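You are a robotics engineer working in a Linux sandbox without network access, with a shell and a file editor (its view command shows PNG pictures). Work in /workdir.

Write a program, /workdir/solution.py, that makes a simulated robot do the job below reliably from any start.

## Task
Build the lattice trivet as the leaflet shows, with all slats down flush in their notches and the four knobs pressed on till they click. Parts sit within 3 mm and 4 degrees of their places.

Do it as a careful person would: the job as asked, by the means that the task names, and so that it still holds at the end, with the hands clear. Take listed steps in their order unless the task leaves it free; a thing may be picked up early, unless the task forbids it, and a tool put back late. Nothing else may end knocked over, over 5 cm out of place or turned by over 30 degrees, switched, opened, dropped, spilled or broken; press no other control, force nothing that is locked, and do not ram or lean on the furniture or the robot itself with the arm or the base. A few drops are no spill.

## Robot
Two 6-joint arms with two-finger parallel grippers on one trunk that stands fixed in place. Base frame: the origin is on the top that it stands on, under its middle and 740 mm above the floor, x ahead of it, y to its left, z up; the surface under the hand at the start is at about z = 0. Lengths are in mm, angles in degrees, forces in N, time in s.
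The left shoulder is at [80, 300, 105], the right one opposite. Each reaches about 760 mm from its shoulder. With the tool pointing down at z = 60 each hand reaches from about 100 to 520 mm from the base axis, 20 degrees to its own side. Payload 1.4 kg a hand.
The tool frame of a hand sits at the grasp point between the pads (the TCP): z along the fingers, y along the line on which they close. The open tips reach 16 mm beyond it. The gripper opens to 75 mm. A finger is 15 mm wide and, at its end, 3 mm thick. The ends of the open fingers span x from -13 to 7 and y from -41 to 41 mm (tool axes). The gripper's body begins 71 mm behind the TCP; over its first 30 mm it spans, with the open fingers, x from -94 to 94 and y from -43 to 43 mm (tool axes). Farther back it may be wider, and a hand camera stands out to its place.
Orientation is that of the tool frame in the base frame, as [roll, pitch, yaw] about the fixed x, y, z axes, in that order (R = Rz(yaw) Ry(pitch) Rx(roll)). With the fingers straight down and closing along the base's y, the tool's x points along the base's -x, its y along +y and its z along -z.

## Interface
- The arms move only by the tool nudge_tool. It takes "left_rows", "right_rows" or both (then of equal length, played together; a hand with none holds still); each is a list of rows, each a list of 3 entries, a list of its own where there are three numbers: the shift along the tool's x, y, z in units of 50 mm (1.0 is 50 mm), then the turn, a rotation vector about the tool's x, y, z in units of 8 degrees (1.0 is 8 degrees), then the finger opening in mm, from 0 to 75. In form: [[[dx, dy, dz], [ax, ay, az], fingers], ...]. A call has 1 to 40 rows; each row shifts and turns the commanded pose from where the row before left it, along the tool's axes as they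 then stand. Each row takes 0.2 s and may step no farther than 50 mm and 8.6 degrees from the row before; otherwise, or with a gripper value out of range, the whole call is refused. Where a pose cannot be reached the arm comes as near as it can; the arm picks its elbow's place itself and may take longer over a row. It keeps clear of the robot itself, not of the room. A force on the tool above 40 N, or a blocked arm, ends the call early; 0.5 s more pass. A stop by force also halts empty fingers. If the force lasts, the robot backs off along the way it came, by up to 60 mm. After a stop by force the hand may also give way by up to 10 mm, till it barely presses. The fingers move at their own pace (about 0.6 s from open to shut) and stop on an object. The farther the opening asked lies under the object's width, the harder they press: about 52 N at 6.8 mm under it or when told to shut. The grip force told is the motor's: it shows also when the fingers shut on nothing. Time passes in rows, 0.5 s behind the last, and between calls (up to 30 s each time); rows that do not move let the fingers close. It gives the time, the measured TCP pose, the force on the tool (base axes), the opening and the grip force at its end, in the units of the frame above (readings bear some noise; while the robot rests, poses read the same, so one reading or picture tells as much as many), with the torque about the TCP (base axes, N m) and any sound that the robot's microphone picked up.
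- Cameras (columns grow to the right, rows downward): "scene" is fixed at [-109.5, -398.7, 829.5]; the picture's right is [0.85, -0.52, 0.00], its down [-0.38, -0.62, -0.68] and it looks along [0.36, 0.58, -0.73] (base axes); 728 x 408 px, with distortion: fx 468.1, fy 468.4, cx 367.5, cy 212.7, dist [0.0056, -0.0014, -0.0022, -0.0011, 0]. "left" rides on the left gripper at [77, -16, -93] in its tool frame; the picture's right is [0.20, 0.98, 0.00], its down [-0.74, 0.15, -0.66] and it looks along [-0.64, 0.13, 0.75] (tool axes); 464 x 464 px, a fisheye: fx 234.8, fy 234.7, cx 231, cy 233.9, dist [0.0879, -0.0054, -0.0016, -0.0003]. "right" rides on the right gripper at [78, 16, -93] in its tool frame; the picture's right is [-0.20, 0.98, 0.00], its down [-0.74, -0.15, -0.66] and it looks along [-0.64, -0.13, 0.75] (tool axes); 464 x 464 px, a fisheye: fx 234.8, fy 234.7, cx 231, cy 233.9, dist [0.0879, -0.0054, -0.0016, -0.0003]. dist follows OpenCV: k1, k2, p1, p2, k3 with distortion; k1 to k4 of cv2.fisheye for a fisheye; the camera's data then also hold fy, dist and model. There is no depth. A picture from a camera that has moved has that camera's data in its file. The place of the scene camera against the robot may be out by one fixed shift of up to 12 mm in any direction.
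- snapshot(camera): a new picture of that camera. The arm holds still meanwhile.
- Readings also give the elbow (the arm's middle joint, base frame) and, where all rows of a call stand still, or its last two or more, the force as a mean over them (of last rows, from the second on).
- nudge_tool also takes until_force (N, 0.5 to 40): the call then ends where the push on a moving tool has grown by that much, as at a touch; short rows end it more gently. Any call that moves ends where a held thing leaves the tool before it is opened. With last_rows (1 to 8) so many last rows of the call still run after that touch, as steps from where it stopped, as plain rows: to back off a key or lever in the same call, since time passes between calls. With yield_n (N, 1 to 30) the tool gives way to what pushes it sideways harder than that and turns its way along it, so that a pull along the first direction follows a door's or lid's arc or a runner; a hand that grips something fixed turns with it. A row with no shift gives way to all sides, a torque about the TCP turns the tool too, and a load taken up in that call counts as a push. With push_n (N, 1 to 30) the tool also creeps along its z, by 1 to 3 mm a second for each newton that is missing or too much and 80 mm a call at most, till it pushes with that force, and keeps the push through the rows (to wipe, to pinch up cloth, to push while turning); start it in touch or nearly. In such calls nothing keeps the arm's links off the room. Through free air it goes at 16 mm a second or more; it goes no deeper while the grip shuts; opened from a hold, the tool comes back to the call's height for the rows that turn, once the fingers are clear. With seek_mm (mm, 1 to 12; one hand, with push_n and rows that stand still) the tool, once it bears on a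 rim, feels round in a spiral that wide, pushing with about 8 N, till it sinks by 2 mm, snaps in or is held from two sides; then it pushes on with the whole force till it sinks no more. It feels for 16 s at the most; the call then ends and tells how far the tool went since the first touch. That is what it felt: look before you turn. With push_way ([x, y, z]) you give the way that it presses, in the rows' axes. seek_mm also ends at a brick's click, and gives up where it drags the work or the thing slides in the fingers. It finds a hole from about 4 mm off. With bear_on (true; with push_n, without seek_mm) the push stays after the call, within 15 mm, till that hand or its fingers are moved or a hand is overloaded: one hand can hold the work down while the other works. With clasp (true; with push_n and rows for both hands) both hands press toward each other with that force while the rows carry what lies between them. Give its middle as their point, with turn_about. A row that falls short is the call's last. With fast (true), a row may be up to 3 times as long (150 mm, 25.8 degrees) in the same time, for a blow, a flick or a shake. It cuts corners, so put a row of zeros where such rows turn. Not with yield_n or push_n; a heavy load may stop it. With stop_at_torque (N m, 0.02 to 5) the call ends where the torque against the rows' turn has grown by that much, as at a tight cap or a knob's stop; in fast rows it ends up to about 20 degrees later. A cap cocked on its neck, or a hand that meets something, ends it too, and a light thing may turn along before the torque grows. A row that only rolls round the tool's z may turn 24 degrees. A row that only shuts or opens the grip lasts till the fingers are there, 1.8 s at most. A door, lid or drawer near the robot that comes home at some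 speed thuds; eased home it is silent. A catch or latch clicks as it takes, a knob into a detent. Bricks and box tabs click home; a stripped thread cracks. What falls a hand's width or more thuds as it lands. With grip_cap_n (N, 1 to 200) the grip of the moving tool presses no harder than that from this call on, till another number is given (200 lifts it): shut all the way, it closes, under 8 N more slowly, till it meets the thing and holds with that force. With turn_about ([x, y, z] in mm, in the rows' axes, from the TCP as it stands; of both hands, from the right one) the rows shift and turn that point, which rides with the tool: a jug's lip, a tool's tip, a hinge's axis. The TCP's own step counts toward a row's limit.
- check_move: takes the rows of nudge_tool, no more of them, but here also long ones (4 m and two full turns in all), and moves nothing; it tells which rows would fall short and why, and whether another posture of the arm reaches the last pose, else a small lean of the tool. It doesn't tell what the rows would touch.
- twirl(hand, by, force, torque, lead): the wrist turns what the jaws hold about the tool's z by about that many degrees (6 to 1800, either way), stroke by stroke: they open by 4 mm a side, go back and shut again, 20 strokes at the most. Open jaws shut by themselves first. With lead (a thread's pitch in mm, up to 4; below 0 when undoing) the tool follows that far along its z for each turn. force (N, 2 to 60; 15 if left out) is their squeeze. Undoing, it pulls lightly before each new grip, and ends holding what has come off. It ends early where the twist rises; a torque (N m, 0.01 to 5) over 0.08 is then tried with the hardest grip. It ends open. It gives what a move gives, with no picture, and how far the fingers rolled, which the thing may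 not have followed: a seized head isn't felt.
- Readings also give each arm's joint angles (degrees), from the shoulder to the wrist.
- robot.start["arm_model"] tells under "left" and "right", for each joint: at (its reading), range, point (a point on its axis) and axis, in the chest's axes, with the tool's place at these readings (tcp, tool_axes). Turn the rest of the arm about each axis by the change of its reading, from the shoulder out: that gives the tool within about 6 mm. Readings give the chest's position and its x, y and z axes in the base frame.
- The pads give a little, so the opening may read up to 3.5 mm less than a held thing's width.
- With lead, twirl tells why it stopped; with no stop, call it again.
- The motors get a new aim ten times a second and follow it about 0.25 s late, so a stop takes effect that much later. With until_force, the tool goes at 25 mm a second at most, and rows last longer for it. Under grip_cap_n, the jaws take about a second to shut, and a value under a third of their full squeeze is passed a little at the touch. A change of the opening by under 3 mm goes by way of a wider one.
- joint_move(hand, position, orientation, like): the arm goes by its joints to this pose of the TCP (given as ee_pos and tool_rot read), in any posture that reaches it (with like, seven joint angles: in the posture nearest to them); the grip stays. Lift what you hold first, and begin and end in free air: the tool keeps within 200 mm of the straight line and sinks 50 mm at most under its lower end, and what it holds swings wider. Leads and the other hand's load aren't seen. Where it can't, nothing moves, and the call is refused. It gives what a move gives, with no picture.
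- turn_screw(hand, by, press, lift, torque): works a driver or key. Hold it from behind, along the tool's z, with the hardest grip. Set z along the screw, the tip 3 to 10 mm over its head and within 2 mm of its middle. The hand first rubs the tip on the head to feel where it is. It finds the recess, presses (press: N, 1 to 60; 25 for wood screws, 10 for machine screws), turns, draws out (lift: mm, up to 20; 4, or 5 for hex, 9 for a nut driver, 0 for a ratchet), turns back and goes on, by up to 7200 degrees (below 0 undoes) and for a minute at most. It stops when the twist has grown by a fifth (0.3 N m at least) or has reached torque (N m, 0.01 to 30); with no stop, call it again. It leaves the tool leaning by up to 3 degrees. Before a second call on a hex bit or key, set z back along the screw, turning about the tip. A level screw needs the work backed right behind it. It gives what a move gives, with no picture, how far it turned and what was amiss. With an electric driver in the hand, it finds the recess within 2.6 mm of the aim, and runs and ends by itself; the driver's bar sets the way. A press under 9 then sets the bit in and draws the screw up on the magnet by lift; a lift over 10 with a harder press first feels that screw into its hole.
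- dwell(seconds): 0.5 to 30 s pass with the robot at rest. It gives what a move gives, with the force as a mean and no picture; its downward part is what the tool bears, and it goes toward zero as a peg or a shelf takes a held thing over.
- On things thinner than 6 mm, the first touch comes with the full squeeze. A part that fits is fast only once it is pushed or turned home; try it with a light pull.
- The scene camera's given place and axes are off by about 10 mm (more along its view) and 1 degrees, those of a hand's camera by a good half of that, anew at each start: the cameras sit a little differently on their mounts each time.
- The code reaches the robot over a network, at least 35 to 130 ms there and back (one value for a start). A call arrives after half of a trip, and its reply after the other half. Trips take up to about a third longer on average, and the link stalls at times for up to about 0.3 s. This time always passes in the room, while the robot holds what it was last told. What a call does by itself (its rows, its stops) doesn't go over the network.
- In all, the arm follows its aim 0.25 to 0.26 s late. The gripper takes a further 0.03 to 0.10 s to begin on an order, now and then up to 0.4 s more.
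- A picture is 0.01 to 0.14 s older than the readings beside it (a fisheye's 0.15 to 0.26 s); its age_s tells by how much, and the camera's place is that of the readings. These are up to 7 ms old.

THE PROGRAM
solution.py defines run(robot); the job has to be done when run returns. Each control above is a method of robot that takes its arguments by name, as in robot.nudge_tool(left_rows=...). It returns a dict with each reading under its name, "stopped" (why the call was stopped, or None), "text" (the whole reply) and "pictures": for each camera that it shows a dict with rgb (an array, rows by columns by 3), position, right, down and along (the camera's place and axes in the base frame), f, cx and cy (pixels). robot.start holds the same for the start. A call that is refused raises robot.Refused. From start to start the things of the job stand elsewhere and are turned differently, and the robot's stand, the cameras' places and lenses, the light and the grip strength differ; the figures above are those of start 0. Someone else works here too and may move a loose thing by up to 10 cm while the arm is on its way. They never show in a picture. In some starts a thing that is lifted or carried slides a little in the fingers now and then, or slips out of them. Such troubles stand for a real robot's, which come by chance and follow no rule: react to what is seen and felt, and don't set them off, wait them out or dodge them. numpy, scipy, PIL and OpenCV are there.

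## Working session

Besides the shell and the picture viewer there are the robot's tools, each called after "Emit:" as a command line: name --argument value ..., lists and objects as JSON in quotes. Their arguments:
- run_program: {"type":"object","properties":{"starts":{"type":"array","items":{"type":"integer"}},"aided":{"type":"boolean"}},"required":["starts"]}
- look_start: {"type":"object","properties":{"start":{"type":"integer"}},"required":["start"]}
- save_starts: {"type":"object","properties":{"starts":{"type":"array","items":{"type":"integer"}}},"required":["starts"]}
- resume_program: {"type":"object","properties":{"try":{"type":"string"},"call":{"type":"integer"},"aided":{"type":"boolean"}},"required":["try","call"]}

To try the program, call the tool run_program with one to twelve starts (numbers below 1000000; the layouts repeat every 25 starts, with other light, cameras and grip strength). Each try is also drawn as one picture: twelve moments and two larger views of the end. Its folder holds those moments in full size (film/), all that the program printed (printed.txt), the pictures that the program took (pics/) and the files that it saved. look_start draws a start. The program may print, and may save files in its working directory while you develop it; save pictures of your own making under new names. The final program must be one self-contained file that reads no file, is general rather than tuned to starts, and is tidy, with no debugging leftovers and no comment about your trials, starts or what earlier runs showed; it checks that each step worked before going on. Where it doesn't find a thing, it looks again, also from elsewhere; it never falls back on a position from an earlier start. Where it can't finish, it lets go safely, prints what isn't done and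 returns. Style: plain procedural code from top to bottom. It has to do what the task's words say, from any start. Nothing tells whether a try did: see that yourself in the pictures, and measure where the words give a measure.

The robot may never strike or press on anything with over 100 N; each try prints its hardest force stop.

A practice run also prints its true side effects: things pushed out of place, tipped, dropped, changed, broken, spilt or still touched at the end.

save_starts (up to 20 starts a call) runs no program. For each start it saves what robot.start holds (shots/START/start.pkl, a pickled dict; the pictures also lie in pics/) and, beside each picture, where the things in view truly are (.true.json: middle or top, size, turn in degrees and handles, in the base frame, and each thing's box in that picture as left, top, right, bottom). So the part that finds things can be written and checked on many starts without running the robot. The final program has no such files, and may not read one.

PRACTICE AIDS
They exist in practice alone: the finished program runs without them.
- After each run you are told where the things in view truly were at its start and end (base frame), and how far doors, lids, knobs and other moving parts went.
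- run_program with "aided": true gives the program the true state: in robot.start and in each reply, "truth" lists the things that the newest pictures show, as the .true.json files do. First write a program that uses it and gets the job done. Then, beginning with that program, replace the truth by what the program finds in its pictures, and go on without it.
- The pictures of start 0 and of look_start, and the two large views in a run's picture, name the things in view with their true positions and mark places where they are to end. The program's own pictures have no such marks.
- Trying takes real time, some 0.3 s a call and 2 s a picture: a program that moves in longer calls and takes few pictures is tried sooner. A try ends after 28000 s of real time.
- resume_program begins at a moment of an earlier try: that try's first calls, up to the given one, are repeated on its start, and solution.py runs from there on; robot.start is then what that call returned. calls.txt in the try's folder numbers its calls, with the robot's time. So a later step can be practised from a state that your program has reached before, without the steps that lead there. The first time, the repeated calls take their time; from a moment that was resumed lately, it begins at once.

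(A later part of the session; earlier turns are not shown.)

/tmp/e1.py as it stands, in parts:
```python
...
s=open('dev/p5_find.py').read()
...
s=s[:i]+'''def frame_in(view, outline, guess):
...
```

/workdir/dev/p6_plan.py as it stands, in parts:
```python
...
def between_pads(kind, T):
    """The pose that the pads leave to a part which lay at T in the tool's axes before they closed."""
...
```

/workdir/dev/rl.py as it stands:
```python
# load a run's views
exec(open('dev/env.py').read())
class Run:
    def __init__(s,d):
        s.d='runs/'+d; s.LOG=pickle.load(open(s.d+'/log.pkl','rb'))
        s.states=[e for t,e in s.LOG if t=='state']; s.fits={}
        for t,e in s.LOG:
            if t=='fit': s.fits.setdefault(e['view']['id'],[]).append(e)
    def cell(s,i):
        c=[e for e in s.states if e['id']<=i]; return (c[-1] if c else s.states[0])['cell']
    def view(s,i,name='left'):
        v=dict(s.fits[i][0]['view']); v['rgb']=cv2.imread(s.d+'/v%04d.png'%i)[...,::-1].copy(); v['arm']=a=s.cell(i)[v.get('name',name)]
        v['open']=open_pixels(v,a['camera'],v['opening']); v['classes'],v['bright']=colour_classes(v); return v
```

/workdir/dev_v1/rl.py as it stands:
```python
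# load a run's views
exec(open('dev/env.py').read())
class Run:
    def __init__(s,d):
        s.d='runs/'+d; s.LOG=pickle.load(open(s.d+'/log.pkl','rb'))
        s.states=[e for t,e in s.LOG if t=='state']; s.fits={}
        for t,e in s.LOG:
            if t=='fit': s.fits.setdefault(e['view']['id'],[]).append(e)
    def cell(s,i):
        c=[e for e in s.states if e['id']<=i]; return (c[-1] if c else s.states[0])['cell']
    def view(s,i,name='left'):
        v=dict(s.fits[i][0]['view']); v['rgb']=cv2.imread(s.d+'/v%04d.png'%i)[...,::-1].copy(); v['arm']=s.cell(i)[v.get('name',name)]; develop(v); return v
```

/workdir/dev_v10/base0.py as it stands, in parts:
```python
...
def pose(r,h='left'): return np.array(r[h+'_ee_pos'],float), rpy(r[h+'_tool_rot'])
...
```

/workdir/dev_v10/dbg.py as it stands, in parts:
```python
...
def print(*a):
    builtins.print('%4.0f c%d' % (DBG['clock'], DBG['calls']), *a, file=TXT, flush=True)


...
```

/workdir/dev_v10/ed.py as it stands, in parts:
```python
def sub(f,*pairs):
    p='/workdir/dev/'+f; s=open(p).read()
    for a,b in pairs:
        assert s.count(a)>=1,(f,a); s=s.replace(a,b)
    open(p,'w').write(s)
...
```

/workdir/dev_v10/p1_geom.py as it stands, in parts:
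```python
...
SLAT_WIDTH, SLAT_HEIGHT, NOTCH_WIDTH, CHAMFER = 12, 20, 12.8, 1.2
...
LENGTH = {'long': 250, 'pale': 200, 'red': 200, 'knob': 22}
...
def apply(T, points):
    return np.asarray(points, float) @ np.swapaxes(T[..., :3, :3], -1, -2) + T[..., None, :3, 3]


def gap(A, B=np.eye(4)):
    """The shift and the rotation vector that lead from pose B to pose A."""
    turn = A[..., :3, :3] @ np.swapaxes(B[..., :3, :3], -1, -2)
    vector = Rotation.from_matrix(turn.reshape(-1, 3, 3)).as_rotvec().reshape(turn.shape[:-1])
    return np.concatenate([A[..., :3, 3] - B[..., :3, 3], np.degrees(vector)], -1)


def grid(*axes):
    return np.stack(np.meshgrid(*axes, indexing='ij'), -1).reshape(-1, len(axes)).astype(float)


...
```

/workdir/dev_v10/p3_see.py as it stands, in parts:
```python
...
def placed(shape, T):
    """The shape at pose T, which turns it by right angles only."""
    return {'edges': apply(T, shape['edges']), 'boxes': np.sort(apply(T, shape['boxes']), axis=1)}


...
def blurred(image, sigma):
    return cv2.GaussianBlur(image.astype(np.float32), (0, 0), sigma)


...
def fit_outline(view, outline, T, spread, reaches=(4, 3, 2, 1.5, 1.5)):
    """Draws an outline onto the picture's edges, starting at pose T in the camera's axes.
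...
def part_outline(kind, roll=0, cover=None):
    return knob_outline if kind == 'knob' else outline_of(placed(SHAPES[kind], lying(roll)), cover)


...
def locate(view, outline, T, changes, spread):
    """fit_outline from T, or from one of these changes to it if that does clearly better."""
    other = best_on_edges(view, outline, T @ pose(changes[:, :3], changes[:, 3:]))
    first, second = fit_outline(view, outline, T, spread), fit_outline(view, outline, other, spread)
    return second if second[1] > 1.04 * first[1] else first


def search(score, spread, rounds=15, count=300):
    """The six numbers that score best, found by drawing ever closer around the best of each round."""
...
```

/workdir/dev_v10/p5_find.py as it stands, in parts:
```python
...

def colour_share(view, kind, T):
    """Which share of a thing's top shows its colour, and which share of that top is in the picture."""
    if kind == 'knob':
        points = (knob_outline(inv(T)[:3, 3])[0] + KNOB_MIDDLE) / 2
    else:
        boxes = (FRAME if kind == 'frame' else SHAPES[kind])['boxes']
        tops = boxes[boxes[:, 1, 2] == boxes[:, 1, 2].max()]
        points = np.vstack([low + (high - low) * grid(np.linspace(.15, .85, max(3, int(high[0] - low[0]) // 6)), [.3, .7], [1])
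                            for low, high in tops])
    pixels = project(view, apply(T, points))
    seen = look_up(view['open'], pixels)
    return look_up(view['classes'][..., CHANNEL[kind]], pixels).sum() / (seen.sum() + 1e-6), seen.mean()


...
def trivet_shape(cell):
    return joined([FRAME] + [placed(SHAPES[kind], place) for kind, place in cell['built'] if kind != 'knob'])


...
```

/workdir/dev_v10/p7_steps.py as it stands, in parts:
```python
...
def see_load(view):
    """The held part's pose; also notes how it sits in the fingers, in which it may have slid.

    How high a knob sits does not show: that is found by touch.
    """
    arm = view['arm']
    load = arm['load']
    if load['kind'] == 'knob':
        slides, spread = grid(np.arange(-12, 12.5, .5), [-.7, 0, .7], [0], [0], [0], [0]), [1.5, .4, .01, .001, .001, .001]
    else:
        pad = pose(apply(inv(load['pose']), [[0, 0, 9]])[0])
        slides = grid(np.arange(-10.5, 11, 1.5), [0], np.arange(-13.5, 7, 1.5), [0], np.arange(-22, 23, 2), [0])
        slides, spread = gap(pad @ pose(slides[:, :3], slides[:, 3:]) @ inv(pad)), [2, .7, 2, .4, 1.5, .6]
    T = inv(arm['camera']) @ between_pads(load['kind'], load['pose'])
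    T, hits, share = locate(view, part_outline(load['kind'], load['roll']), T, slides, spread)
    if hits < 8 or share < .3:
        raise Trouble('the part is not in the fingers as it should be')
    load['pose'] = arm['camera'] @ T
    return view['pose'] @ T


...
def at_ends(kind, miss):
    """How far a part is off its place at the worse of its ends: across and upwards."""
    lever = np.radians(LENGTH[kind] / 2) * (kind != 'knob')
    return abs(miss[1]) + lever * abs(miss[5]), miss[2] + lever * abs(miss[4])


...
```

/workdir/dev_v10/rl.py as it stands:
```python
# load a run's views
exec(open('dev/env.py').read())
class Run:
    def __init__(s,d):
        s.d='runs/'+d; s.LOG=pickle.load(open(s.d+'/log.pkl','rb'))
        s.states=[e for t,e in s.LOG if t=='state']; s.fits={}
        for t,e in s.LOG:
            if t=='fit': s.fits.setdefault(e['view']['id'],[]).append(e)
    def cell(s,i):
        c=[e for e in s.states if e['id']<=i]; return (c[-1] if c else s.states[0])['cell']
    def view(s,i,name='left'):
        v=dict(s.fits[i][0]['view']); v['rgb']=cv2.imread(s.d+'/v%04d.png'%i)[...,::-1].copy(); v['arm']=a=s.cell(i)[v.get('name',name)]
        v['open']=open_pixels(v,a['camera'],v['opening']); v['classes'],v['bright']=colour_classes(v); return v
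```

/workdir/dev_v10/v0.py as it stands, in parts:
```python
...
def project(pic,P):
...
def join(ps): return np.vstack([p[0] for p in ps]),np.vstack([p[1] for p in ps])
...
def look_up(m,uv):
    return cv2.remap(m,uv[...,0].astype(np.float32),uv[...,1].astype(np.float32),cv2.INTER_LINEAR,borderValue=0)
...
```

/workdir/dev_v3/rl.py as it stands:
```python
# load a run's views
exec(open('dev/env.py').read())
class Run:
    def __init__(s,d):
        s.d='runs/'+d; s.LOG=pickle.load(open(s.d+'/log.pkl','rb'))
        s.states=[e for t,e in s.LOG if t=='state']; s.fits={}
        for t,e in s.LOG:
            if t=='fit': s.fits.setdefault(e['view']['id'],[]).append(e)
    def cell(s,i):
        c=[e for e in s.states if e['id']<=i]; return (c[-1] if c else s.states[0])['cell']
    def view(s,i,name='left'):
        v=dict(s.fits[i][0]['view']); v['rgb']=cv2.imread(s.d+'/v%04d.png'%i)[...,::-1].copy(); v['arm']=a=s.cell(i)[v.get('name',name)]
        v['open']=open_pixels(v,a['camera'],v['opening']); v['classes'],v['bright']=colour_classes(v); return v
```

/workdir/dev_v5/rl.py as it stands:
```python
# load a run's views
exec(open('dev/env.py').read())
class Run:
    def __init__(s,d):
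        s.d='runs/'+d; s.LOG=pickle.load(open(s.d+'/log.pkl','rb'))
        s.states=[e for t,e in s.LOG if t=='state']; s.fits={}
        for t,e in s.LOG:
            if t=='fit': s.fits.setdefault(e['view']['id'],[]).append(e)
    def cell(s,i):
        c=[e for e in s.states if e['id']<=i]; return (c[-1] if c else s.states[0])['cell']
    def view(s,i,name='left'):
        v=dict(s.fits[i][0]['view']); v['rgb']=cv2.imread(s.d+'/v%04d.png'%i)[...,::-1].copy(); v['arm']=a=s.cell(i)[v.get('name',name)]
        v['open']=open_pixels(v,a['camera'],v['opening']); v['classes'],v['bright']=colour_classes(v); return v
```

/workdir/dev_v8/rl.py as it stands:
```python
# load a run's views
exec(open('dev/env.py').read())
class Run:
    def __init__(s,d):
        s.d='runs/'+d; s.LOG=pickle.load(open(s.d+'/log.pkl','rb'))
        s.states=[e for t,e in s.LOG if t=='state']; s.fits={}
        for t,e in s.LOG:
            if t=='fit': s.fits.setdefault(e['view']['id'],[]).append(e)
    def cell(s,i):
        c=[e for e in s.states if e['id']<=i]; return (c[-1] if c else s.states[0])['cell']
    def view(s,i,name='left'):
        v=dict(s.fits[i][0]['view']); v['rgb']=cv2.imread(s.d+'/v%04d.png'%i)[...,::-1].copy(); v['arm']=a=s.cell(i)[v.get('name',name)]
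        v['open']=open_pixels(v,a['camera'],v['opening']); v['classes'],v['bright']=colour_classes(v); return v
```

```bash
cd /workdir; export OMP_NUM_THREADS=1 OPENBLAS_NUM_THREADS=1; python3 - <<'E'
import sys; sys.path.insert(0,'/workdir/dev'); from ed import *
sub('p5_find.py',('''def colour_share(view, kind, T):''','''def overshoot(view, kind, T):
    """How far a slat's pose in the camera's axes reaches beyond its near end, which is the first sharp edge across its top."""
    way = np.sign(inv(T)[0, 3])
    back = way * np.arange(20, .5, -.5)
    pixels = project(view, apply(T, grid(way * LENGTH[kind] / 2 - back, [-2, 0, 2], [SLAT_HEIGHT]))).reshape(-1, 3, 2)
    colours = np.log(look_up(blurred(view['rgb'], .6), pixels).mean(1) + 8)
    steps = norm(colours[2:] - colours[:-2], axis=1) * look_up(view['open'], pixels).min()
    sharp = np.flatnonzero(steps[3:] - steps[:-3] > .25)
    return back[sharp[0] + 4] if len(sharp) else 0


def colour_share(view, kind, T):'''))
sub('p7_steps.py',('''    T = inv(arm['camera']) @ between_pads(load['kind'], load['pose'])
    T, hits, share = locate(view, part_outline(load['kind'], load['roll']), T, slides, spread)
''','''    outline = part_outline(load['kind'], load['roll'])
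    T, hits, share = locate(view, outline, inv(arm['camera']) @ between_pads(load['kind'], load['pose']), slides, spread)
    if load['kind'] != 'knob' and not load['roll'] and (excess := overshoot(view, load['kind'], T)):
        T, hits, share = fit_outline(view, outline, T @ pose([-excess, 0, 0]), spread, (2, 2, 1.5, 1.5))
'''))
E
(python3 dev/t71.py red 1 cur > /tmp/a1 2>&1 &  (python3 dev/t71.py pale 2 cur; python3 dev/t71.py long 4 cur) >/tmp/a2 2>&1; wait); cat /tmp/a1 /tmp/a2 | cut -c1-220; python3 - <<'E'
import glob,re
num=lambda s:[float(x) for x in re.findall(r'-?\d+\.?\d*(?:e-?\d+)?',s)]
for d in sorted(glob.glob('runs/0[23]?_start*')):
    if d<'runs/022': continue
    try: L=[l for l in open(d+'/log.txt') if re.search('HEIGHT|MISS|PLACED',l)]
    except: continue
    h=[];m=None
    for l in L:
        if 'MISS' in l: h=[]; m=num(l[l.index('['):l.index(']')])
        elif 'HEIGHT' in l and '[' in l: h.append(round(num(l[l.index('['):])[2]))
        elif 'PLACED' in l:
            p=num(l[l.index('['):]) if '[' in l else None
            if m and 'long' not in l and (len(h)>1 or p is None or p[2]>2): print(d[5:].replace('start',''),l.split()[1],'miss',[round(x,1) for x in m[:3]+m[4:]],h,'->',p and [round(p[i],1) for i in(0,2,4)])
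            h=[];m=None
E
```

```text
red cur 338 mean [ 0.22 -0.01 -1.35 -0.    0.    0.  ] sd [0.58 0.5  1.42 0.   0.09 0.03] n>2 2
     711:287(2.1) 607:287(2.0) 723:325(1.6) 711:281(1.6) 720:247(-1.5) 720:253(-1.4) 715:332(1.3) 607:311(1.3)

pale cur 196 mean [-0.15 -0.17  0.69  0.    0.   -0.  ] sd [0.54 0.5  1.02 0.   0.   0.  ] n>2 0
     711:178(-1.4) 522:268(-1.3) 720:174(-1.2) 603:181(-1.2) 522:338(-1.2) 607:223(1.2) 608:172(1.1) 601:209(-1.1)

long cur 192 mean [ 0.3  -0.03 -0.6   0.    0.   -0.  ] sd [0.77 0.59 0.81 0.   0.   0.  ] n>2 6
     522:147(3.0) 402:172(2.7) 402:176(2.6) 402:170(2.6) 624:138(2.2) 423:48(2.2) 523:48(1.8) 624:128(1.8)

027_312 c321 miss [-0.5, 0.3, 8.2, 0.3, -0.1] [8, 8, 8, 8, 9, 8, 8] -> [0.0, -0.1, -0.1]
027_317 c175 miss [-1.1, 0.0, 4.0, 0.1, 0.1] [] -> [0.1, 6.6, -3.3]
027_317 c205 miss [-1.8, -0.0, 10.5, -0.5, -0.1] [11, 11, 11, 11, 11, 11, 11] -> [-0.1, 0.1, 0.1]
027_317 c288 miss [-1.5, -0.1, 6.3, -0.4, 0.1] [6, 1, 1] -> [-0.1, -0.2, -0.0]
027_319 c205 miss [-0.2, -0.7, 9.7, -0.9, -0.1] [10, 10, 9, 10, 9, 10, 10] -> [-0.2, -0.0, -0.0]
032_319 c293 miss [-1.4, -0.3, 8.1, 0.3, -0.3] [8, 9, 8, 10, 8, 9, 9] -> [-0.2, -0.6, -0.1]
032_401 c287 miss [-1.6, -0.4, 8.0, 0.4, -0.2] [8, 9, 8, 10, 8, 9, 9] -> [-1.9, 0.2, 1.7]
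032_416 c313 miss [-2.1, -0.3, 7.7, 0.9, -0.1] [8, 9, 8, 10, 8, 9, 9] -> [2.0, 9.9, -0.1]
033_316 c332 miss [-2.4, -0.6, 8.8, 0.3, -0.2] [9, 10, 9, 10, 2, 2] -> [-0.0, -0.4, 0.1]
033_454 c378 miss [-1.8, 0.1, 8.6, 0.2, -0.1] [9, 10, 9, 10, 8, 9, 9] -> [0.5, -0.3, 0.1]
034_510 c272 miss [-3.4, 0.6, -14.6, 14.0, 0.4] [] -> [1.1, 10.5, -4.4]
034_510 c302 miss [-0.8, 0.4, 5.4, -0.1, 0.2] [] -> [-1.3, 8.7, -4.3]
034_512 c226 miss [-0.4, 0.2, 13.7, 0.1, -0.1] [14, 15, 14, 15, 14, 14, 14] -> [0.3, -0.1, -0.1]
034_522 c301 miss [-1.9, -0.4, 11.0, -0.9, -0.1] [11, 11, 10, 12, 10, 11, 11] -> [2.3, 10.4, 0.8]
036_605 c253 miss [-0.5, -0.1, 10.2, 0.2, 0.1] [10, 11, 10, 11, 10, 10, 10] -> [0.5, -0.0, 0.0]
036_607 c206 miss [-0.6, -0.0, 6.7, -0.2, -0.2] [7, 7, 6, 7, 6, 6, 6] -> [-0.2, 0.3, 0.2]
036_607 c243 miss [-0.5, -0.5, 7.1, -0.2, -0.1] [7, 7, 7, 8, 7, 7, 7] -> [0.1, 0.3, 0.1]
036_607 c295 miss [-3.5, -0.3, 5.9, 0.6, -0.2] [] -> [2.3, 9.8, 0.1]
036_608 c218 miss [-0.6, -0.1, 7.7, -0.3, -0.0] [8, 8, 8, 9, 7, 8, 8] -> [-1.5, 10.2, 0.5]
036_609 c216 miss [-0.4, -0.3, 7.0, -0.1, 0.0] [7, 7, 6, 7, 6, 7, 7] -> [0.2, -0.1, 0.0]
036_609 c366 miss [-0.2, 1.1, 4.6, -0.0, 0.4] [] -> [0.4, 10.5, -4.5]
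036_610 c200 miss [-0.2, -0.1, 7.7, -0.0, -0.1] [8, 8, 7, 8, 7, 8, 8] -> [0.1, 0.2, 0.1]
037_711 c303 miss [-0.3, -0.1, 9.2, -0.2, 0.3] [9, 10, 9, 11, 9, 10, 10] -> [-0.3, 8.4, -0.7]
037_711 c346 miss [-1.1, -0.1, 8.6, -0.1, 0.1] [9, 9, 8, 10, 8, 9, 9] -> None
037_715 c178 miss [-0.1, -0.3, 6.2, -0.2, 0.0] [6, 6, 6, 7, 6, 6, 6] -> [0.3, -0.1, 0.0]
037_716 c326 miss [-0.8, 0.1, 9.6, -0.5, 0.1] [10, 10, 10, 10, 9, 10, 10] -> [-0.2, -0.3, 0.0]
037_720 c320 miss [-0.4, 0.0, 7.1, -0.0, -0.4] [7, 6, 6, 6, 6, 6, 6] -> [-0.2, -0.3, 0.1]
037_723 c309 miss [-0.1, -0.4, 6.0, 0.2, -0.6] [6, 7, 6, 7, 6, 6, 6] -> [-4.4, 9.8, -0.1]
037_723 c358 miss [-1.4, -0.4, 8.6, 0.2, -0.2] [9, 10, 3, 3] -> [-0.8, -0.3, -0.8]
```

```bash
cd /workdir; export OMP_NUM_THREADS=1 OPENBLAS_NUM_THREADS=1; cat > dev/t72.py <<'E'
exec(open('dev/rl.py').read())
o,p=pickle.load(open('/tmp/held.pkl','rb'))
kinds=sys.argv[1].split(','); r=None; res={}
for e in p:
    if e['kind'] not in kinds: continue
    if e['kind']=='long' and e['id']%3: continue
    if r is None or r.d!='runs/'+e['run']: r=Run(e['run'])
    cell=[x for x in r.states if x['id']==e['id']][0]['cell']; view=r.view(e['id']); kind,place=e['kind'],e['place']
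    f=r.fits[e['id']]; F=f[1] if f[1]['hits']>1.04*f[0]['hits'] else f[0]
    target=F['T']@place
    outline = part_outline(kind, cover=placed(trivet_shape(cell), inv(place).round()))
    S=[2, .3, 1, .3, .5, .15]
    for name,along in (('old',np.arange(-4,5)),('wide',np.arange(-14,15))):
        changes = grid(along, [0], np.arange(0, 15, 2), [0], np.arange(-4, 5), [0])
        T,hits,share=locate(view,outline,target,changes,S)
        m=gap(inv(target)@T)
        res.setdefault((kind,name),[]).append((*(m[:3]-e['true']),share,colour_share(view,kind,T)[0],at_ends(kind,m)[1]*(e['true'][2]==0),'%s:%d'%(e['run'][-3:],e['id'])))
for k,v in res.items():
    a=np.array([x[:6] for x in v]); n=[x[6] for x in v]
    top=lambda c,sg:' '.join('%s(%.2f)'%(n[i],a[i,c]) for i in np.argsort(sg*abs(a[:,c]))[:3])
    print(k,len(a),'\n  along',top(0,-1),'| z',top(2,-1),'\n  share',top(3,1),'| colour',top(4,1),'| seated',top(5,-1))
E
(python3 dev/t72.py red,long > /tmp/a1 2>&1 &  python3 dev/t72.py pale >/tmp/a2 2>&1; wait); cat /tmp/a1 /tmp/a2 | cut -c1-220
```

```text
('long', 'old') 87 
  along 423:198(-1.14) 607:150(-1.11) 320:204(-1.06) | z 713:102(-0.76) 423:99(0.60) 420:54(-0.56) 
  share 453:93(0.64) 517:93(0.68) 722:153(0.68) | colour 324:75(0.67) 316:81(0.68) 420:147(0.68) | seated 720:87(0.86) 413:111(0.55) 423:198(0.53)
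('long', 'wide') 87 
  along 423:198(-1.14) 607:150(-1.11) 320:204(-1.06) | z 713:102(-0.76) 423:99(0.60) 420:54(-0.56) 
  share 453:93(0.64) 517:93(0.68) 722:153(0.68) | colour 324:75(0.67) 316:81(0.68) 420:147(0.68) | seated 720:87(0.86) 413:111(0.55) 423:198(0.53)
('red', 'old') 130 
  along 711:346(12.06) 711:303(2.69) 723:333(-2.39) | z 510:302(-2.27) 723:333(1.93) 711:303(-1.60) 
  share 711:346(0.34) 457:244(0.51) 711:303(0.55) | colour 517:254(0.89) 711:346(0.90) 607:272(0.91) | seated 723:333(6.36) 401:287(3.24) 720:261(3.20)
('red', 'wide') 130 
  along 711:346(12.06) 711:303(2.69) 723:333(-2.39) | z 510:302(-2.27) 723:333(1.93) 711:303(-1.60) 
  share 711:346(0.34) 457:244(0.51) 711:303(0.55) | colour 517:254(0.89) 711:346(0.90) 607:272(0.91) | seated 723:333(6.36) 401:287(3.24) 720:261(3.20)
('pale', 'old') 179 
  along 451:211(-1.75) 316:252(-1.59) 610:265(1.43) | z 509:174(0.63) 456:166(0.61) 713:290(0.61) 
  share 449:214(0.73) 522:323(0.75) 451:211(0.75) | colour 402:268(0.53) 416:280(0.69) 416:257(0.72) | seated 600:195(0.98) 702:339(0.79) 512:170(0.77)
('pale', 'wide') 179 
  along 451:211(-1.75) 316:252(-1.59) 610:265(1.43) | z 509:174(0.63) 456:166(0.61) 713:290(0.61) 
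  share 449:214(0.73) 522:323(0.75) 451:211(0.75) | colour 402:268(0.53) 416:280(0.69) 416:257(0.72) | seated 600:195(0.98) 702:339(0.79) 512:170(0.77)
```

```bash
cd /workdir; ls; ls dev | head -150 | tr '\n' ' '; wc -l dev/p*.py; cat dev/p7_steps.py
```

```text
dev
dev_v1
dev_v10
dev_v2
dev_v3
dev_v4
dev_v5
dev_v6
dev_v7
dev_v8
dev_v9
pics
runs
shots
sol_clean_026.py
sol_clean_035.py
solution.py
start0
NOTES.md X0.pkl a.png a0.png a22.png a5.png b.png base0.py base1.py build.py crop.py dbg.py ed.py ends.py env.py fake.py fit0.pkl lay.pkl lay.py lg.sh maps.py mkres.py mont.py near.py o1.txt o2.txt ov.sh p1_geom.py p2_arm.py p3_see.py p4_move.py p5_find.py p6_plan.py p7_steps.py p8_run.py plot.py rl.py sh.sh show.py sm.py t1.py t10.py t11.py t12.py t13.py t14.py t15.py t16.py t17.py t18.py t19.py t2.py t20.py t21.py t22.py t23.py t24.py t25.py t26.py t27.py t28.py t29.py t3.py t30.py t31.py t32.py t33.py t34.py t35.py t36.py t37.py t38.py t39.py t4.py t40.py t41.py t42.py t43.py t44.py t45.py t46.py t5.py t6.py t7.py t70.py t71.py t72.py t8.py t9.py tk.py tour0.pkl tour22.pkl tour5.pkl v0.py x_all.py x_all_015.py x_none.py x_one.py x_res.py x_scan.py x_scan2.py x_survey.py x_topple.py y_knob.py y_slat.py zoom.py    85 dev/p1_geom.py
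  147 dev/p2_arm.py
  276 dev/p3_see.py
  108 dev/p4_move.py
  330 dev/p5_find.py
  306 dev/p6_plan.py
  515 dev/p7_steps.py
   98 dev/p8_run.py
   17 dev/plot.py
 1882 total
# ---------------------------------------------------------------- looking round

# the hand's azimuth, distance from the arm's axis and roll for each picture
TOURS = {'left': [(100, 285, 0), (70, 285, 0), (50, 260, -80), (40, 285, 0), (10, 285, 0),
                  (-20, 285, 0), (-30, 260, 80), (-45, 285, 0), (-70, 285, 0)],
         'right': [(10, 285, 0), (33, 285, 0), (50, 260, -20), (62, 260, 45), (63, 430, 10), (58, 430, -25)]}


def snapshot(arm):
    reply = arm['robot'].snapshot(camera=arm['name'])
    listen(arm, reply)
    return make_view(reply['pictures'][arm['name']], arm)


def without_load(view):
    """The view with the held part blanked out."""
    load, mask = view['arm']['load'], view['open'].copy()
    if load:
        half = LENGTH[load['kind']] / 2 + 2
        side = max(SLAT_WIDTH / 2, (half - 2) * (load['kind'] == 'knob')) + 1
        corners = grid(np.linspace(-half, half, 26), [-side, side], [-1, SLAT_HEIGHT + 2])
        pixels = project(view, apply(inv(view['arm']['camera']) @ load['pose'], corners)).round().astype(np.int32)
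        for first in range(0, len(pixels) - 4, 4):
            cv2.fillConvexPoly(mask, cv2.convexHull(pixels[first:first + 8]), 0)
    return dict(view, open=mask, classes=view['classes'] * mask[..., None])


def look(cell, arm):
    """A new picture from a hand, which also brings the map and the list of parts up to date."""
    view = snapshot(arm)
    add_to_map(cell, without_load(view))
    list_parts(cell)
    return view


def fold(cell, arm):
    if abs(arm['goal'] - FOLDED).max() > 8:
        travel(cell, arm, tool_pose(arm, FOLDED))


def tour(cell, arm):
    """Pictures from all round an arm's base, each time from other places."""
    fold(cell, other_arm(cell, arm))
    change = [(0, 0, 0), (-14, 75, 0), (7, -40, 0)][arm['tours'] % 3]
    arm['tours'] += 1
    arm['opening'], views = 75, []
    for azimuth, radius, roll in np.add(TOURS[arm['name']], change):
        T = polar_pose(arm, azimuth, radius, 150, roll, np.interp(radius, [285, 335], [0, 14]))
        q, spare = solve(arm, T)
        if spare > 0 and clearance(arm, q, 75, roaming_boxes(cell, arm)).min() > 18:
            with suppress(Trouble):
                travel(cell, arm, T)
                views.append(snapshot(arm))
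    return views


def survey(cell, arm):
    """Maps what is round an arm and learns how its joints err; the first time also where its camera sits.

    The left arm tells where the frame is, and the right arm's model is made to agree with that.
    """
    views, leading = tour(cell, arm), arm is cell['left']
    if len(views) < 3:
        raise Lost('the %s hand cannot look round' % arm['name'])
    if not arm['known']:
        camera, share = camera_on_hand(arm, views)
        if share < .6:
            raise Lost('the %s camera does not show its fingers' % arm['name'])
        arm['camera'] = camera
        for view in views:
            develop(view)
    if leading:
        redraw_map(cell, views, .001)
        cell['frame'] = calibrate(cell, arm, views, find_frame(cell), 20)
        cell['leaflet'] = find_leaflet(views)
    else:
        displace(arm, cell['frame'] @ inv(calibrate(cell, arm, views, cell['frame'], 6)))
        for view in views:
            develop(view)
    redraw_map(cell, views, .001 if leading else .03)
    arm['known'], cell['duds'] = True, []
    list_parts(cell)


def frame_near(cell, view, guess):
    """The frame's pose as a view shows it, which is also noted; None if it is not near the guess."""
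    changes = grid(*[np.arange(-9, 10, 1.5)] * 2, [-2, 2], [0], [0], np.arange(-3, 4))
    T, hits, share = locate(view, outline_of(trivet_shape(cell), spacing=3), inv(view['pose']) @ guess, changes, [4, 4, 3, 1, 1, 2])
    if hits < 100 or share < .45:
        return None
    T = view['pose'] @ T
    cell['frame'] = level(*T[:2, 3], yaw_of(T))
    return T


def see_frame(cell, view):
    """The frame's pose as a view shows it, even if it has been moved."""
    view = without_load(view)
    T = frame_near(cell, view, cell['frame'])
    if T is None:
        sketch = dict(cell, map=0 * cell['map'], weight=0 * cell['weight'])
        add_to_map(sketch, view)
        T = frame_near(cell, view, find_frame(sketch, 40, 120))
    if T is None:
        raise Lost('the frame is not where it was')
    return T


def see_load(view):
    """The held part's pose; also notes how it sits in the fingers, in which it may have slid.

    How high a knob sits does not show: that is found by touch.
    """
    arm = view['arm']
    load = arm['load']
    if load['kind'] == 'knob':
        slides, spread = grid(np.arange(-12, 12.5, .5), [-.7, 0, .7], [0], [0], [0], [0]), [1.5, .4, .01, .001, .001, .001]
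    else:
        pad = pose(apply(inv(load['pose']), [[0, 0, 9]])[0])
        slides = grid(np.arange(-10.5, 11, 1.5), [0], np.arange(-13.5, 7, 1.5), [0], np.arange(-22, 23, 2), [0])
        slides, spread = gap(pad @ pose(slides[:, :3], slides[:, 3:]) @ inv(pad)), [2, .7, 2, .4, 1.5, .6]
    outline = part_outline(load['kind'], load['roll'])
    T, hits, share = locate(view, outline, inv(arm['camera']) @ between_pads(load['kind'], load['pose']), slides, spread)
    if load['kind'] != 'knob' and not load['roll'] and (excess := overshoot(view, load['kind'], T)):
        T, hits, share = fit_outline(view, outline, T @ pose([-excess, 0, 0]), spread, (2, 2, 1.5, 1.5))
    if hits < 8 or share < .3:
        raise Trouble('the part is not in the fingers as it should be')
    load['pose'] = arm['camera'] @ T
    return view['pose'] @ T


# ---------------------------------------------------------------- taking and putting down

def holding(arm):
    """Whether the fingers are as far apart as their load is thick."""
    load = arm['load']
    if not load:
        return False
    thickness = 2 * KNOB_AXES[0] if load['kind'] == 'knob' else SLAT_HEIGHT if load['roll'] % 180 else SLAT_WIDTH
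    return -4.5 < arm['width'] - thickness < 1.5


def rise(cell, arm):
    """Straight up, till the fingertips or the load are at the carrying height."""
    T = tool_pose(arm, arm['goal'])
    height = CARRY_HEIGHT - (T @ (arm['load']['pose'] if arm['load'] else pose([0, 0, TIP + 4])))[2, 3]
    if height > 5:
        move(arm, [raised(T, min(22, height / 2)), eased(arm, raised(T, height))], 10, slack=30)


def right_load(arm):
    """Looks at a lifted slat and, if it has slid in the fingers, turns the hand so that it hangs level and high again."""
    T = see_load(snapshot(arm))
    if apply(T, SHAPES[arm['load']['kind']]['edges'])[..., 2].min() < CARRY_HEIGHT - 12:
        move(arm, [over(arm, level(*T[:2, 3], yaw_of(T)), inv(arm['load']['pose']))], 10, slack=30)


def feel_table(arm, T, grip):
    """A knob's pose at the true height of the table, which the open fingertips touch on either side of it."""
    move(arm, [raised(T, 20) @ grip], 10)
    move(arm, [raised(T @ grip, -8 - tips_height(T @ grip))], 4, False)
    return raised(T, tips_height(arm['pose']) - .2 - T[2, 3])


def settle(arm, T):
    """Brings the tool closer to pose T, above all in height: fingertips that jut out keep a knob from clicking home."""
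    aim = T
    for slack in (1.5, 2, 2.5, 3, 4):
        miss = gap(arm['pose'], T)[:3]
        if norm(miss * [.6, .6, 1]) > slack:
            aim = raised(aim, -np.clip(miss[2] / 2, -1.5, 1.5))
            run_up(arm, aim)


def grasp(arm, part, grip):
    kind, T = part['kind'], part['pose']
    move(arm, [raised(T, 22) @ grip, T @ grip], 6)
    if kind == 'knob':
        settle(arm, T @ grip)
    before = arm['pose']
    set_fingers(arm, 0)
    arm['load'] = dict(part, pose=between_pads(kind, inv(before) @ T))
    if not holding(arm):
        raise Trouble('the fingers closed to %.1f mm' % arm['width'])


def lift(cell, arm):
    rise(cell, arm)
    if arm['load']['kind'] != 'knob' and holding(arm):
        with suppress(Trouble):
            right_load(arm)


def take(cell, plan):
    """Closes in on the loose part under the hand and lifts it."""
    arm, kind, roll, grip = plan['arm'], plan['part']['kind'], plan['part']['roll'], plan['grip']
    upright = grip[2, 2] < -.9
    T = feel_table(arm, plan['pose'], grip) if kind == 'knob' and upright else raised(plan['pose'], plan['part']['height'])
    move(arm, [raised(T, 26) @ grip])
    part = measure(snapshot(arm), kind, T, 3, {roll, -roll % 360})
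    if part is None or norm(gap(part['pose'], plan['pose'])[:2]) > 20:
        raise Trouble('the %s part has gone' % kind)
    grasp(arm, part, grip)
    cell['parts'] = [other for other in cell['parts'] if other is not plan['part']]
    paint(cell, kind, part['pose'], False)
    lift(cell, arm)


def let_go(cell, arm):
    arm['load'] = None
    if arm['opening'] == 0:
        set_fingers(arm, np.clip(arm['width'] + 17, GAPE['long'], 75))
    rise(cell, arm)


def put_down(cell, arm, place):
    """Lays the held part on the table, where the left hand can take it well for its place."""
    for _ in range(4):
        T = plan_put_down(cell, arm, arm['load'], place)
        if T is None and arm is cell['right'] and arm['load']['kind'] != 'knob':
            return put_down(cell, hand_over(cell, arm), place)
        if T is None:
            raise Trouble('there is no free spot on the table')
        grip = inv(arm['load']['pose'])
        if norm(gap(over(arm, T, grip), arm['pose'])[:3]) < 12:
            break
        travel(cell, arm, over(arm, T, grip), T @ grip)
        with suppress(Trouble):
            see_load(look(cell, arm))
    move(arm, [over(arm, T, grip), raised(T, 26) @ grip, raised(T, 10) @ grip], 10)
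    move(arm, [raised(T, -4.5) @ grip], 3, False)
    paint(cell, arm['load']['kind'], T, True)
    let_go(cell, arm)
    list_parts(cell)


def hand_over(cell, giver):
    """The other hand takes the held slat from its true top, even if it was picked up lying on its side or its back."""
    taker, load = other_arm(cell, giver), giver['load']
    gives, takes, held = plan_hand_over(cell, giver)
    travel(cell, giver, gives)
    takes = giver['pose'] @ inv(gives) @ takes
    taker['opening'] = 50
    try:
        travel(cell, taker, takes @ DRAWN_BACK, takes)
        move(taker, [takes], 6)
        set_fingers(taker, 0)
        if not holding(dict(taker, load=dict(load, roll=0))):
            raise Trouble('the other hand did not get hold of the slat')
        giver['load'], taker['load'] = None, dict(load, roll=0, pose=held)
    finally:
        empty = taker if giver['load'] else giver
        set_fingers(empty, 50)
        move(empty, [tool_pose(empty, empty['goal']) @ DRAWN_BACK], slack=30)
        fold(cell, empty)
    return taker


def look_closely(cell, arm, part):
    """Measures a listed part from above and lists it at its true pose, or strikes it off if it is not there."""
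    view, kind = look(cell, arm), part['kind']
    if norm(gap(part['pose'], cell['frame'])[:2]) < FRAME_LENGTH:
        frame_near(cell, view, cell['frame'])

    def same(other, T):
        return other['kind'] == kind and overlap(kind, other['pose'], T)

    for guess in [other for other in cell['parts'] if same(other, part['pose'])] + [part]:
        seen = measure(view, kind, guess['pose'], 6, [0, 90, 180, 270] if kind in cell['fallen'] else [0])
        if seen:
            T = seen['pose']
            seen.update({'pose': level(*T[:2, 3], yaw_of(T)), 'height': T[2, 3], 'seen by': arm['name']})
            cell['parts'] = [other for other in cell['parts'] if not same(other, T)] + [seen]
            return
        cell['duds'].append(guess['pose'])
    list_parts(cell)


def fetch(cell, kind, place):
    """Gets a part of this kind into the left hand, held so that it can go to its place."""
    for _ in range(14):
        plan = plan_fetch(cell, kind, place, cell['parts']) or plan_fetch(cell, kind, place, find_parts(cell, kind))
        if plan is None:
            raise Lost('no %s part is in sight and within reach' % kind)
        arm, fallen = plan['arm'], plan['part']['roll'] != 0
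        if not cell['right']['known'] and (arm is cell['right'] or fallen):
            survey(cell, cell['right'])
            continue
        fold(cell, other_arm(cell, arm))
        above = over(arm, plan['pose'], plan['grip'])
        way = gap(above, arm['pose'])
        if plan['part'].get('seen by') != arm['name'] or norm(way[:3]) > 30 or norm(way[3:]) > 20:
            arm['opening'] = GAPE[kind]
            travel(cell, arm, above, plan['pose'] @ plan['grip'])
            look_closely(cell, arm, plan['part'])
            continue
        take(cell, plan)
        if plan['final']:
            return
        put_down(cell, hand_over(cell, arm) if fallen else arm, place)
    raise Trouble('no %s part could be taken' % kind)


# ---------------------------------------------------------------- fitting

ALONG_SLACK = {'long': 4, 'pale': 1.5, 'red': 1.5, 'knob': 1}


def see_both(cell, place):
    """The held part's place in the frame, and how far off that the part is, in the place's axes.

    A slat that is sunk into the frame shows badly, so it is taken to sit in the fingers as before.
    """
    arm = cell['left']
    view = snapshot(arm)
    target = see_frame(cell, view) @ place
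    miss = gap(inv(target) @ view['pose'] @ inv(arm['camera']) @ arm['load']['pose'])
    if arm['load']['kind'] == 'knob' or miss[2] > 6:
        miss = gap(inv(target) @ see_load(view))
    return target, miss


def at_ends(kind, miss):
    """How far a part is off its place at the worse of its ends: across and upwards."""
    lever = np.radians(LENGTH[kind] / 2) * (kind != 'knob')
    return abs(miss[1]) + lever * abs(miss[5]), miss[2] + lever * abs(miss[4])


def bring(arm, target, shifts, pace=3):
    """Moves the held part through these shifts from its place, where it may touch."""
    return move(arm, target @ pose(shifts) @ inv(arm['load']['pose']), pace, False)


def offset_from(arm, target):
    """How far the held part is off its place, by the arm's readings."""
    return (inv(target) @ arm['pose'] @ arm['load']['pose'])[:3, 3]


def carry_over(cell, place):
    """Carries the held part to over its place, and gives that place turned as suits the hand."""
    arm = cell['left']
    grip = inv(arm['load']['pose'])
    (cost,), (T,) = holds(cell, arm, arm['load']['kind'], cell['frame'] @ place, grip[None], low_boxes(cell, [], 1, False))
    if cost == np.inf:
        raise Trouble('the part cannot reach its place as it is held')
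    travel(cell, arm, over(arm, T, grip), T @ grip)
    anchor(arm)
    return inv(cell['frame']) @ T


def line_up(cell, place, rim):
    """Holds the part a little over the rim of its place till it is in line with it."""
    arm = cell['left']
    kind = arm['load']['kind']
    for tries in range(10):
        target, miss = see_both(cell, place)
        slack = .7 + .08 * tries
        if rim + 1.5 < miss[2] < rim + 9 and at_ends(kind, miss)[0] < slack and abs(miss[0]) < slack * ALONG_SLACK[kind]:
            return target
        if norm(miss[:2]) > 35:
            raise Trouble('the frame has been moved')
        run_up(arm, target @ pose([0, 0, rim + 5]) @ inv(arm['load']['pose']))
    raise Trouble('the %s part cannot be lined up' % kind)


def slide_into_line(cell, place, target, along):
    """Slides a long slat along its notches till its ends are even with the frame, so that the short ones will fit."""
    aim, frame = 0, cell['frame']
    for tries in range(8):
        dragged = norm(gap(cell['frame'], frame)[:2]) > 4
        if dragged or abs(along) < .5 + .05 * tries:
            return
        aim -= .5 * along * (tries > 0)
        bring(cell['left'], target, [[aim - 7, 0, 4], [aim, 0, .5]], 2.2)
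        target, (along, *_) = see_both(cell, place)


def feel_for_notches(arm, target):
    """Slides a short slat that rests on the long ones to and fro, ever farther, till it drops."""
    rest = offset_from(arm, target)[2]
    for along in (-3, 3, -6, 6, -1):
        bring(arm, target, [[along, 0, rest - 10]], 1.5)
        if offset_from(arm, target)[2] < rest - 3.5:
            break
    bring(arm, target, [offset_from(arm, target) * [1, 0, 1] - [0, 0, 1]])


def fit_slat(cell, place):
    """Lowers the held slat into its notches, deep enough to be let go. After a miss, it aims to the other side."""
    arm = cell['left']
    kind, aim = arm['load']['kind'], place
    for _ in range(6):
        target = line_up(cell, aim, SLAT_HEIGHT)
        bring(arm, target, [[0, 0, SLAT_HEIGHT - 8]])
        if offset_from(arm, target)[2] < SLAT_HEIGHT - 3.5:
            bring(arm, target, [[0, 0, -3]])
        target, miss = see_both(cell, place)
        if at_ends(kind, miss)[1] < SLAT_HEIGHT - 5:
            if kind == 'long':
                slide_into_line(cell, place, target, miss[0])
            elif miss[2] > 6:
                feel_for_notches(arm, target)
            return
        aim = aim @ level(0, -np.clip(miss[1], -.7, .7), -np.clip(miss[5], -.25, .25))
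        move(arm, [raised(arm['pose'], SLAT_HEIGHT + 9 - 2 * miss[2] + at_ends(kind, miss)[1])], 5, False)
    raise Trouble('the %s slat does not go into its notches' % kind)


def press_knob(cell, place, target):
    """Lowers the held knob and, if it meets its pin well, presses ever harder till it clicks.

    A knob that rests on top of the pin tells how high it sits in the fingers.
    """
    arm = cell['left']
    bring(arm, target, [[0, 0, 0]], 2)
    target, miss = see_both(cell, place)
    if miss[2] < PIN_HEIGHT - 3 or (miss[2] < PIN_HEIGHT + 1.5 and norm(miss[:2]) < 2.3):
        for depth in (10, 20, 32, 45):
            if not arm['clicked']:
                bring(arm, target, [[0, 0, -depth]])
            if offset_from(arm, target)[2] > PIN_HEIGHT - 3:
                break
    if not arm['clicked'] and miss[2] > PIN_HEIGHT - 2:
        arm['load']['pose'] = arm['load']['pose'] @ pose([0, 0, PIN_HEIGHT - miss[2]])


def fit_knob(cell, place):
    """Sets the held knob on its pin. It is fast once it has clicked, or if a light pull does not take it off again."""
    arm = cell['left']
    for _ in range(3):
        target = line_up(cell, place, PIN_HEIGHT)
        arm['clicked'] = False
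        with suppress(Trouble):
            press_knob(cell, place, target)
        with suppress(Trouble):
            bring(arm, target, [[0, 0, offset_from(arm, target)[2] - 1]])
        if arm['clicked']:
            return
        bring(arm, target, [[0, 0, PIN_HEIGHT + 8]])
        if see_both(cell, place)[1][2] < 4:
            bring(arm, target, [[0, 0, 0]])
            return
    raise Trouble('the knob does not go onto its pin')


def see_placed(cell, view, kind, place):
    """The pose of the slat that sits at a place and how far it is off that, or None if none sits there."""
    target = see_frame(cell, view) @ place
    outline = part_outline(kind, cover=placed(trivet_shape(cell), inv(place).round()))
    changes = grid(np.arange(-4, 5), [0], np.arange(0, 15, 2), [0], np.arange(-4, 5), [0])
    T, _, share = locate(view, outline, inv(view['pose']) @ target, changes, [2, .3, 1, .3, .5, .15])
    if share < .4 or colour_share(view, kind, T)[0] < .2:
        return None
    return view['pose'] @ T, gap(inv(target) @ view['pose'] @ T)


def look_from_aside(cell, plan):
    """A picture of a slat in the frame from the side that has more room, since its height hardly shows from above."""
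    arm = plan['arm']
    arm['opening'] = GAPE[plan['part']['kind']]
    sides = raised(plan['pose'], 45) @ plan['grip'] @ pose([[0, -45, 0], [0, 70, 0]])
    q, spare = solve(arm, sides)
    room = np.minimum(4 * spare, clearance(arm, q, arm['opening'], tall_boxes(cell, arm)).min(-1))
    travel(cell, arm, sides[np.argmax(room.clip(None, 20))])
    return snapshot(arm)


def even_out(cell, place, along):
    """Slides a long slat, gripped where it lies in its notches, back by as much as it was seen to be off."""
    arm = cell['left']
    target, miss = see_both(cell, place)
    arm['load']['pose'] = arm['load']['pose'] @ inv(pose(miss[:3], miss[3:])) @ pose([along, 0, 0])
    slide_into_line(cell, place, target, along)
    let_go(cell, arm)


def inspect(cell, kind, place):
    """Whether a slat sits right. A long one that juts out is evened out, and one that isn't down is taken out again."""
    arm = cell['left']
    grips, costs = final_grips(cell, kind, place)
    for tries in range(5):
        plan = best_grip(cell, arm, {'kind': kind, 'pose': cell['frame'] @ place}, grips, costs)
        seen = see_placed(cell, look_from_aside(cell, plan), kind, place)
        if seen is None:
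            return False
        T, miss = seen
        down = at_ends(kind, miss)[1] < 2.5
        if down and (kind != 'long' or abs(miss[0]) < 1.1):
            return True
        plan = best_grip(cell, arm, {'kind': kind, 'pose': T}, grips, costs)
        travel(cell, arm, over(arm, plan['pose'], plan['grip']))
        grasp(arm, {'kind': kind, 'pose': plan['pose'], 'roll': 0}, plan['grip'])
        if not down or tries == 4:
            break
        turn = inv(T) @ plan['pose']
        even_out(cell, place @ turn, miss[0] * turn[0, 0])
    lift(cell, arm)
    return False


def review(cell):
    """Looks at the whole trivet from high up and strikes off the parts that do not show at their places."""
    arm = cell['left']
    arm['opening'], lens = 75, arm['robot'].start['pictures']['left']
    margin = cv2.distanceTransform(open_pixels(lens, arm['camera'], 75).astype(np.uint8), cv2.DIST_L2, 3)
    q = grid(np.arange(-15, 61, 15), [-30], [90], [80], [70, 90, 110], np.linspace(-105, 105, 7))
    corners = apply(inv(tool_pose(arm, q) @ arm['camera']) @ cell['frame'], np.column_stack([PINS, [RAIL_HEIGHT] * 4]))
    free = clearance(arm, q, 75, tall_boxes(cell, arm)).min(-1) > 25
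    travel(cell, arm, tool_pose(arm, q[np.argmax(np.where(free, look_up(margin, project(lens, corners)).min(1), -1))]))
    view = snapshot(arm)
    T = frame_in(view, outline_of(trivet_shape(cell), spacing=3), cell['frame'])
    if T is None:
        raise Trouble('the trivet does not show well from above')
    shares = [colour_share(view, kind, T @ place) for kind, place in cell['built']]
    cell['built'] = [job for job, (colour, seen) in zip(cell['built'], shares) if colour > .15 or seen < .5]
```

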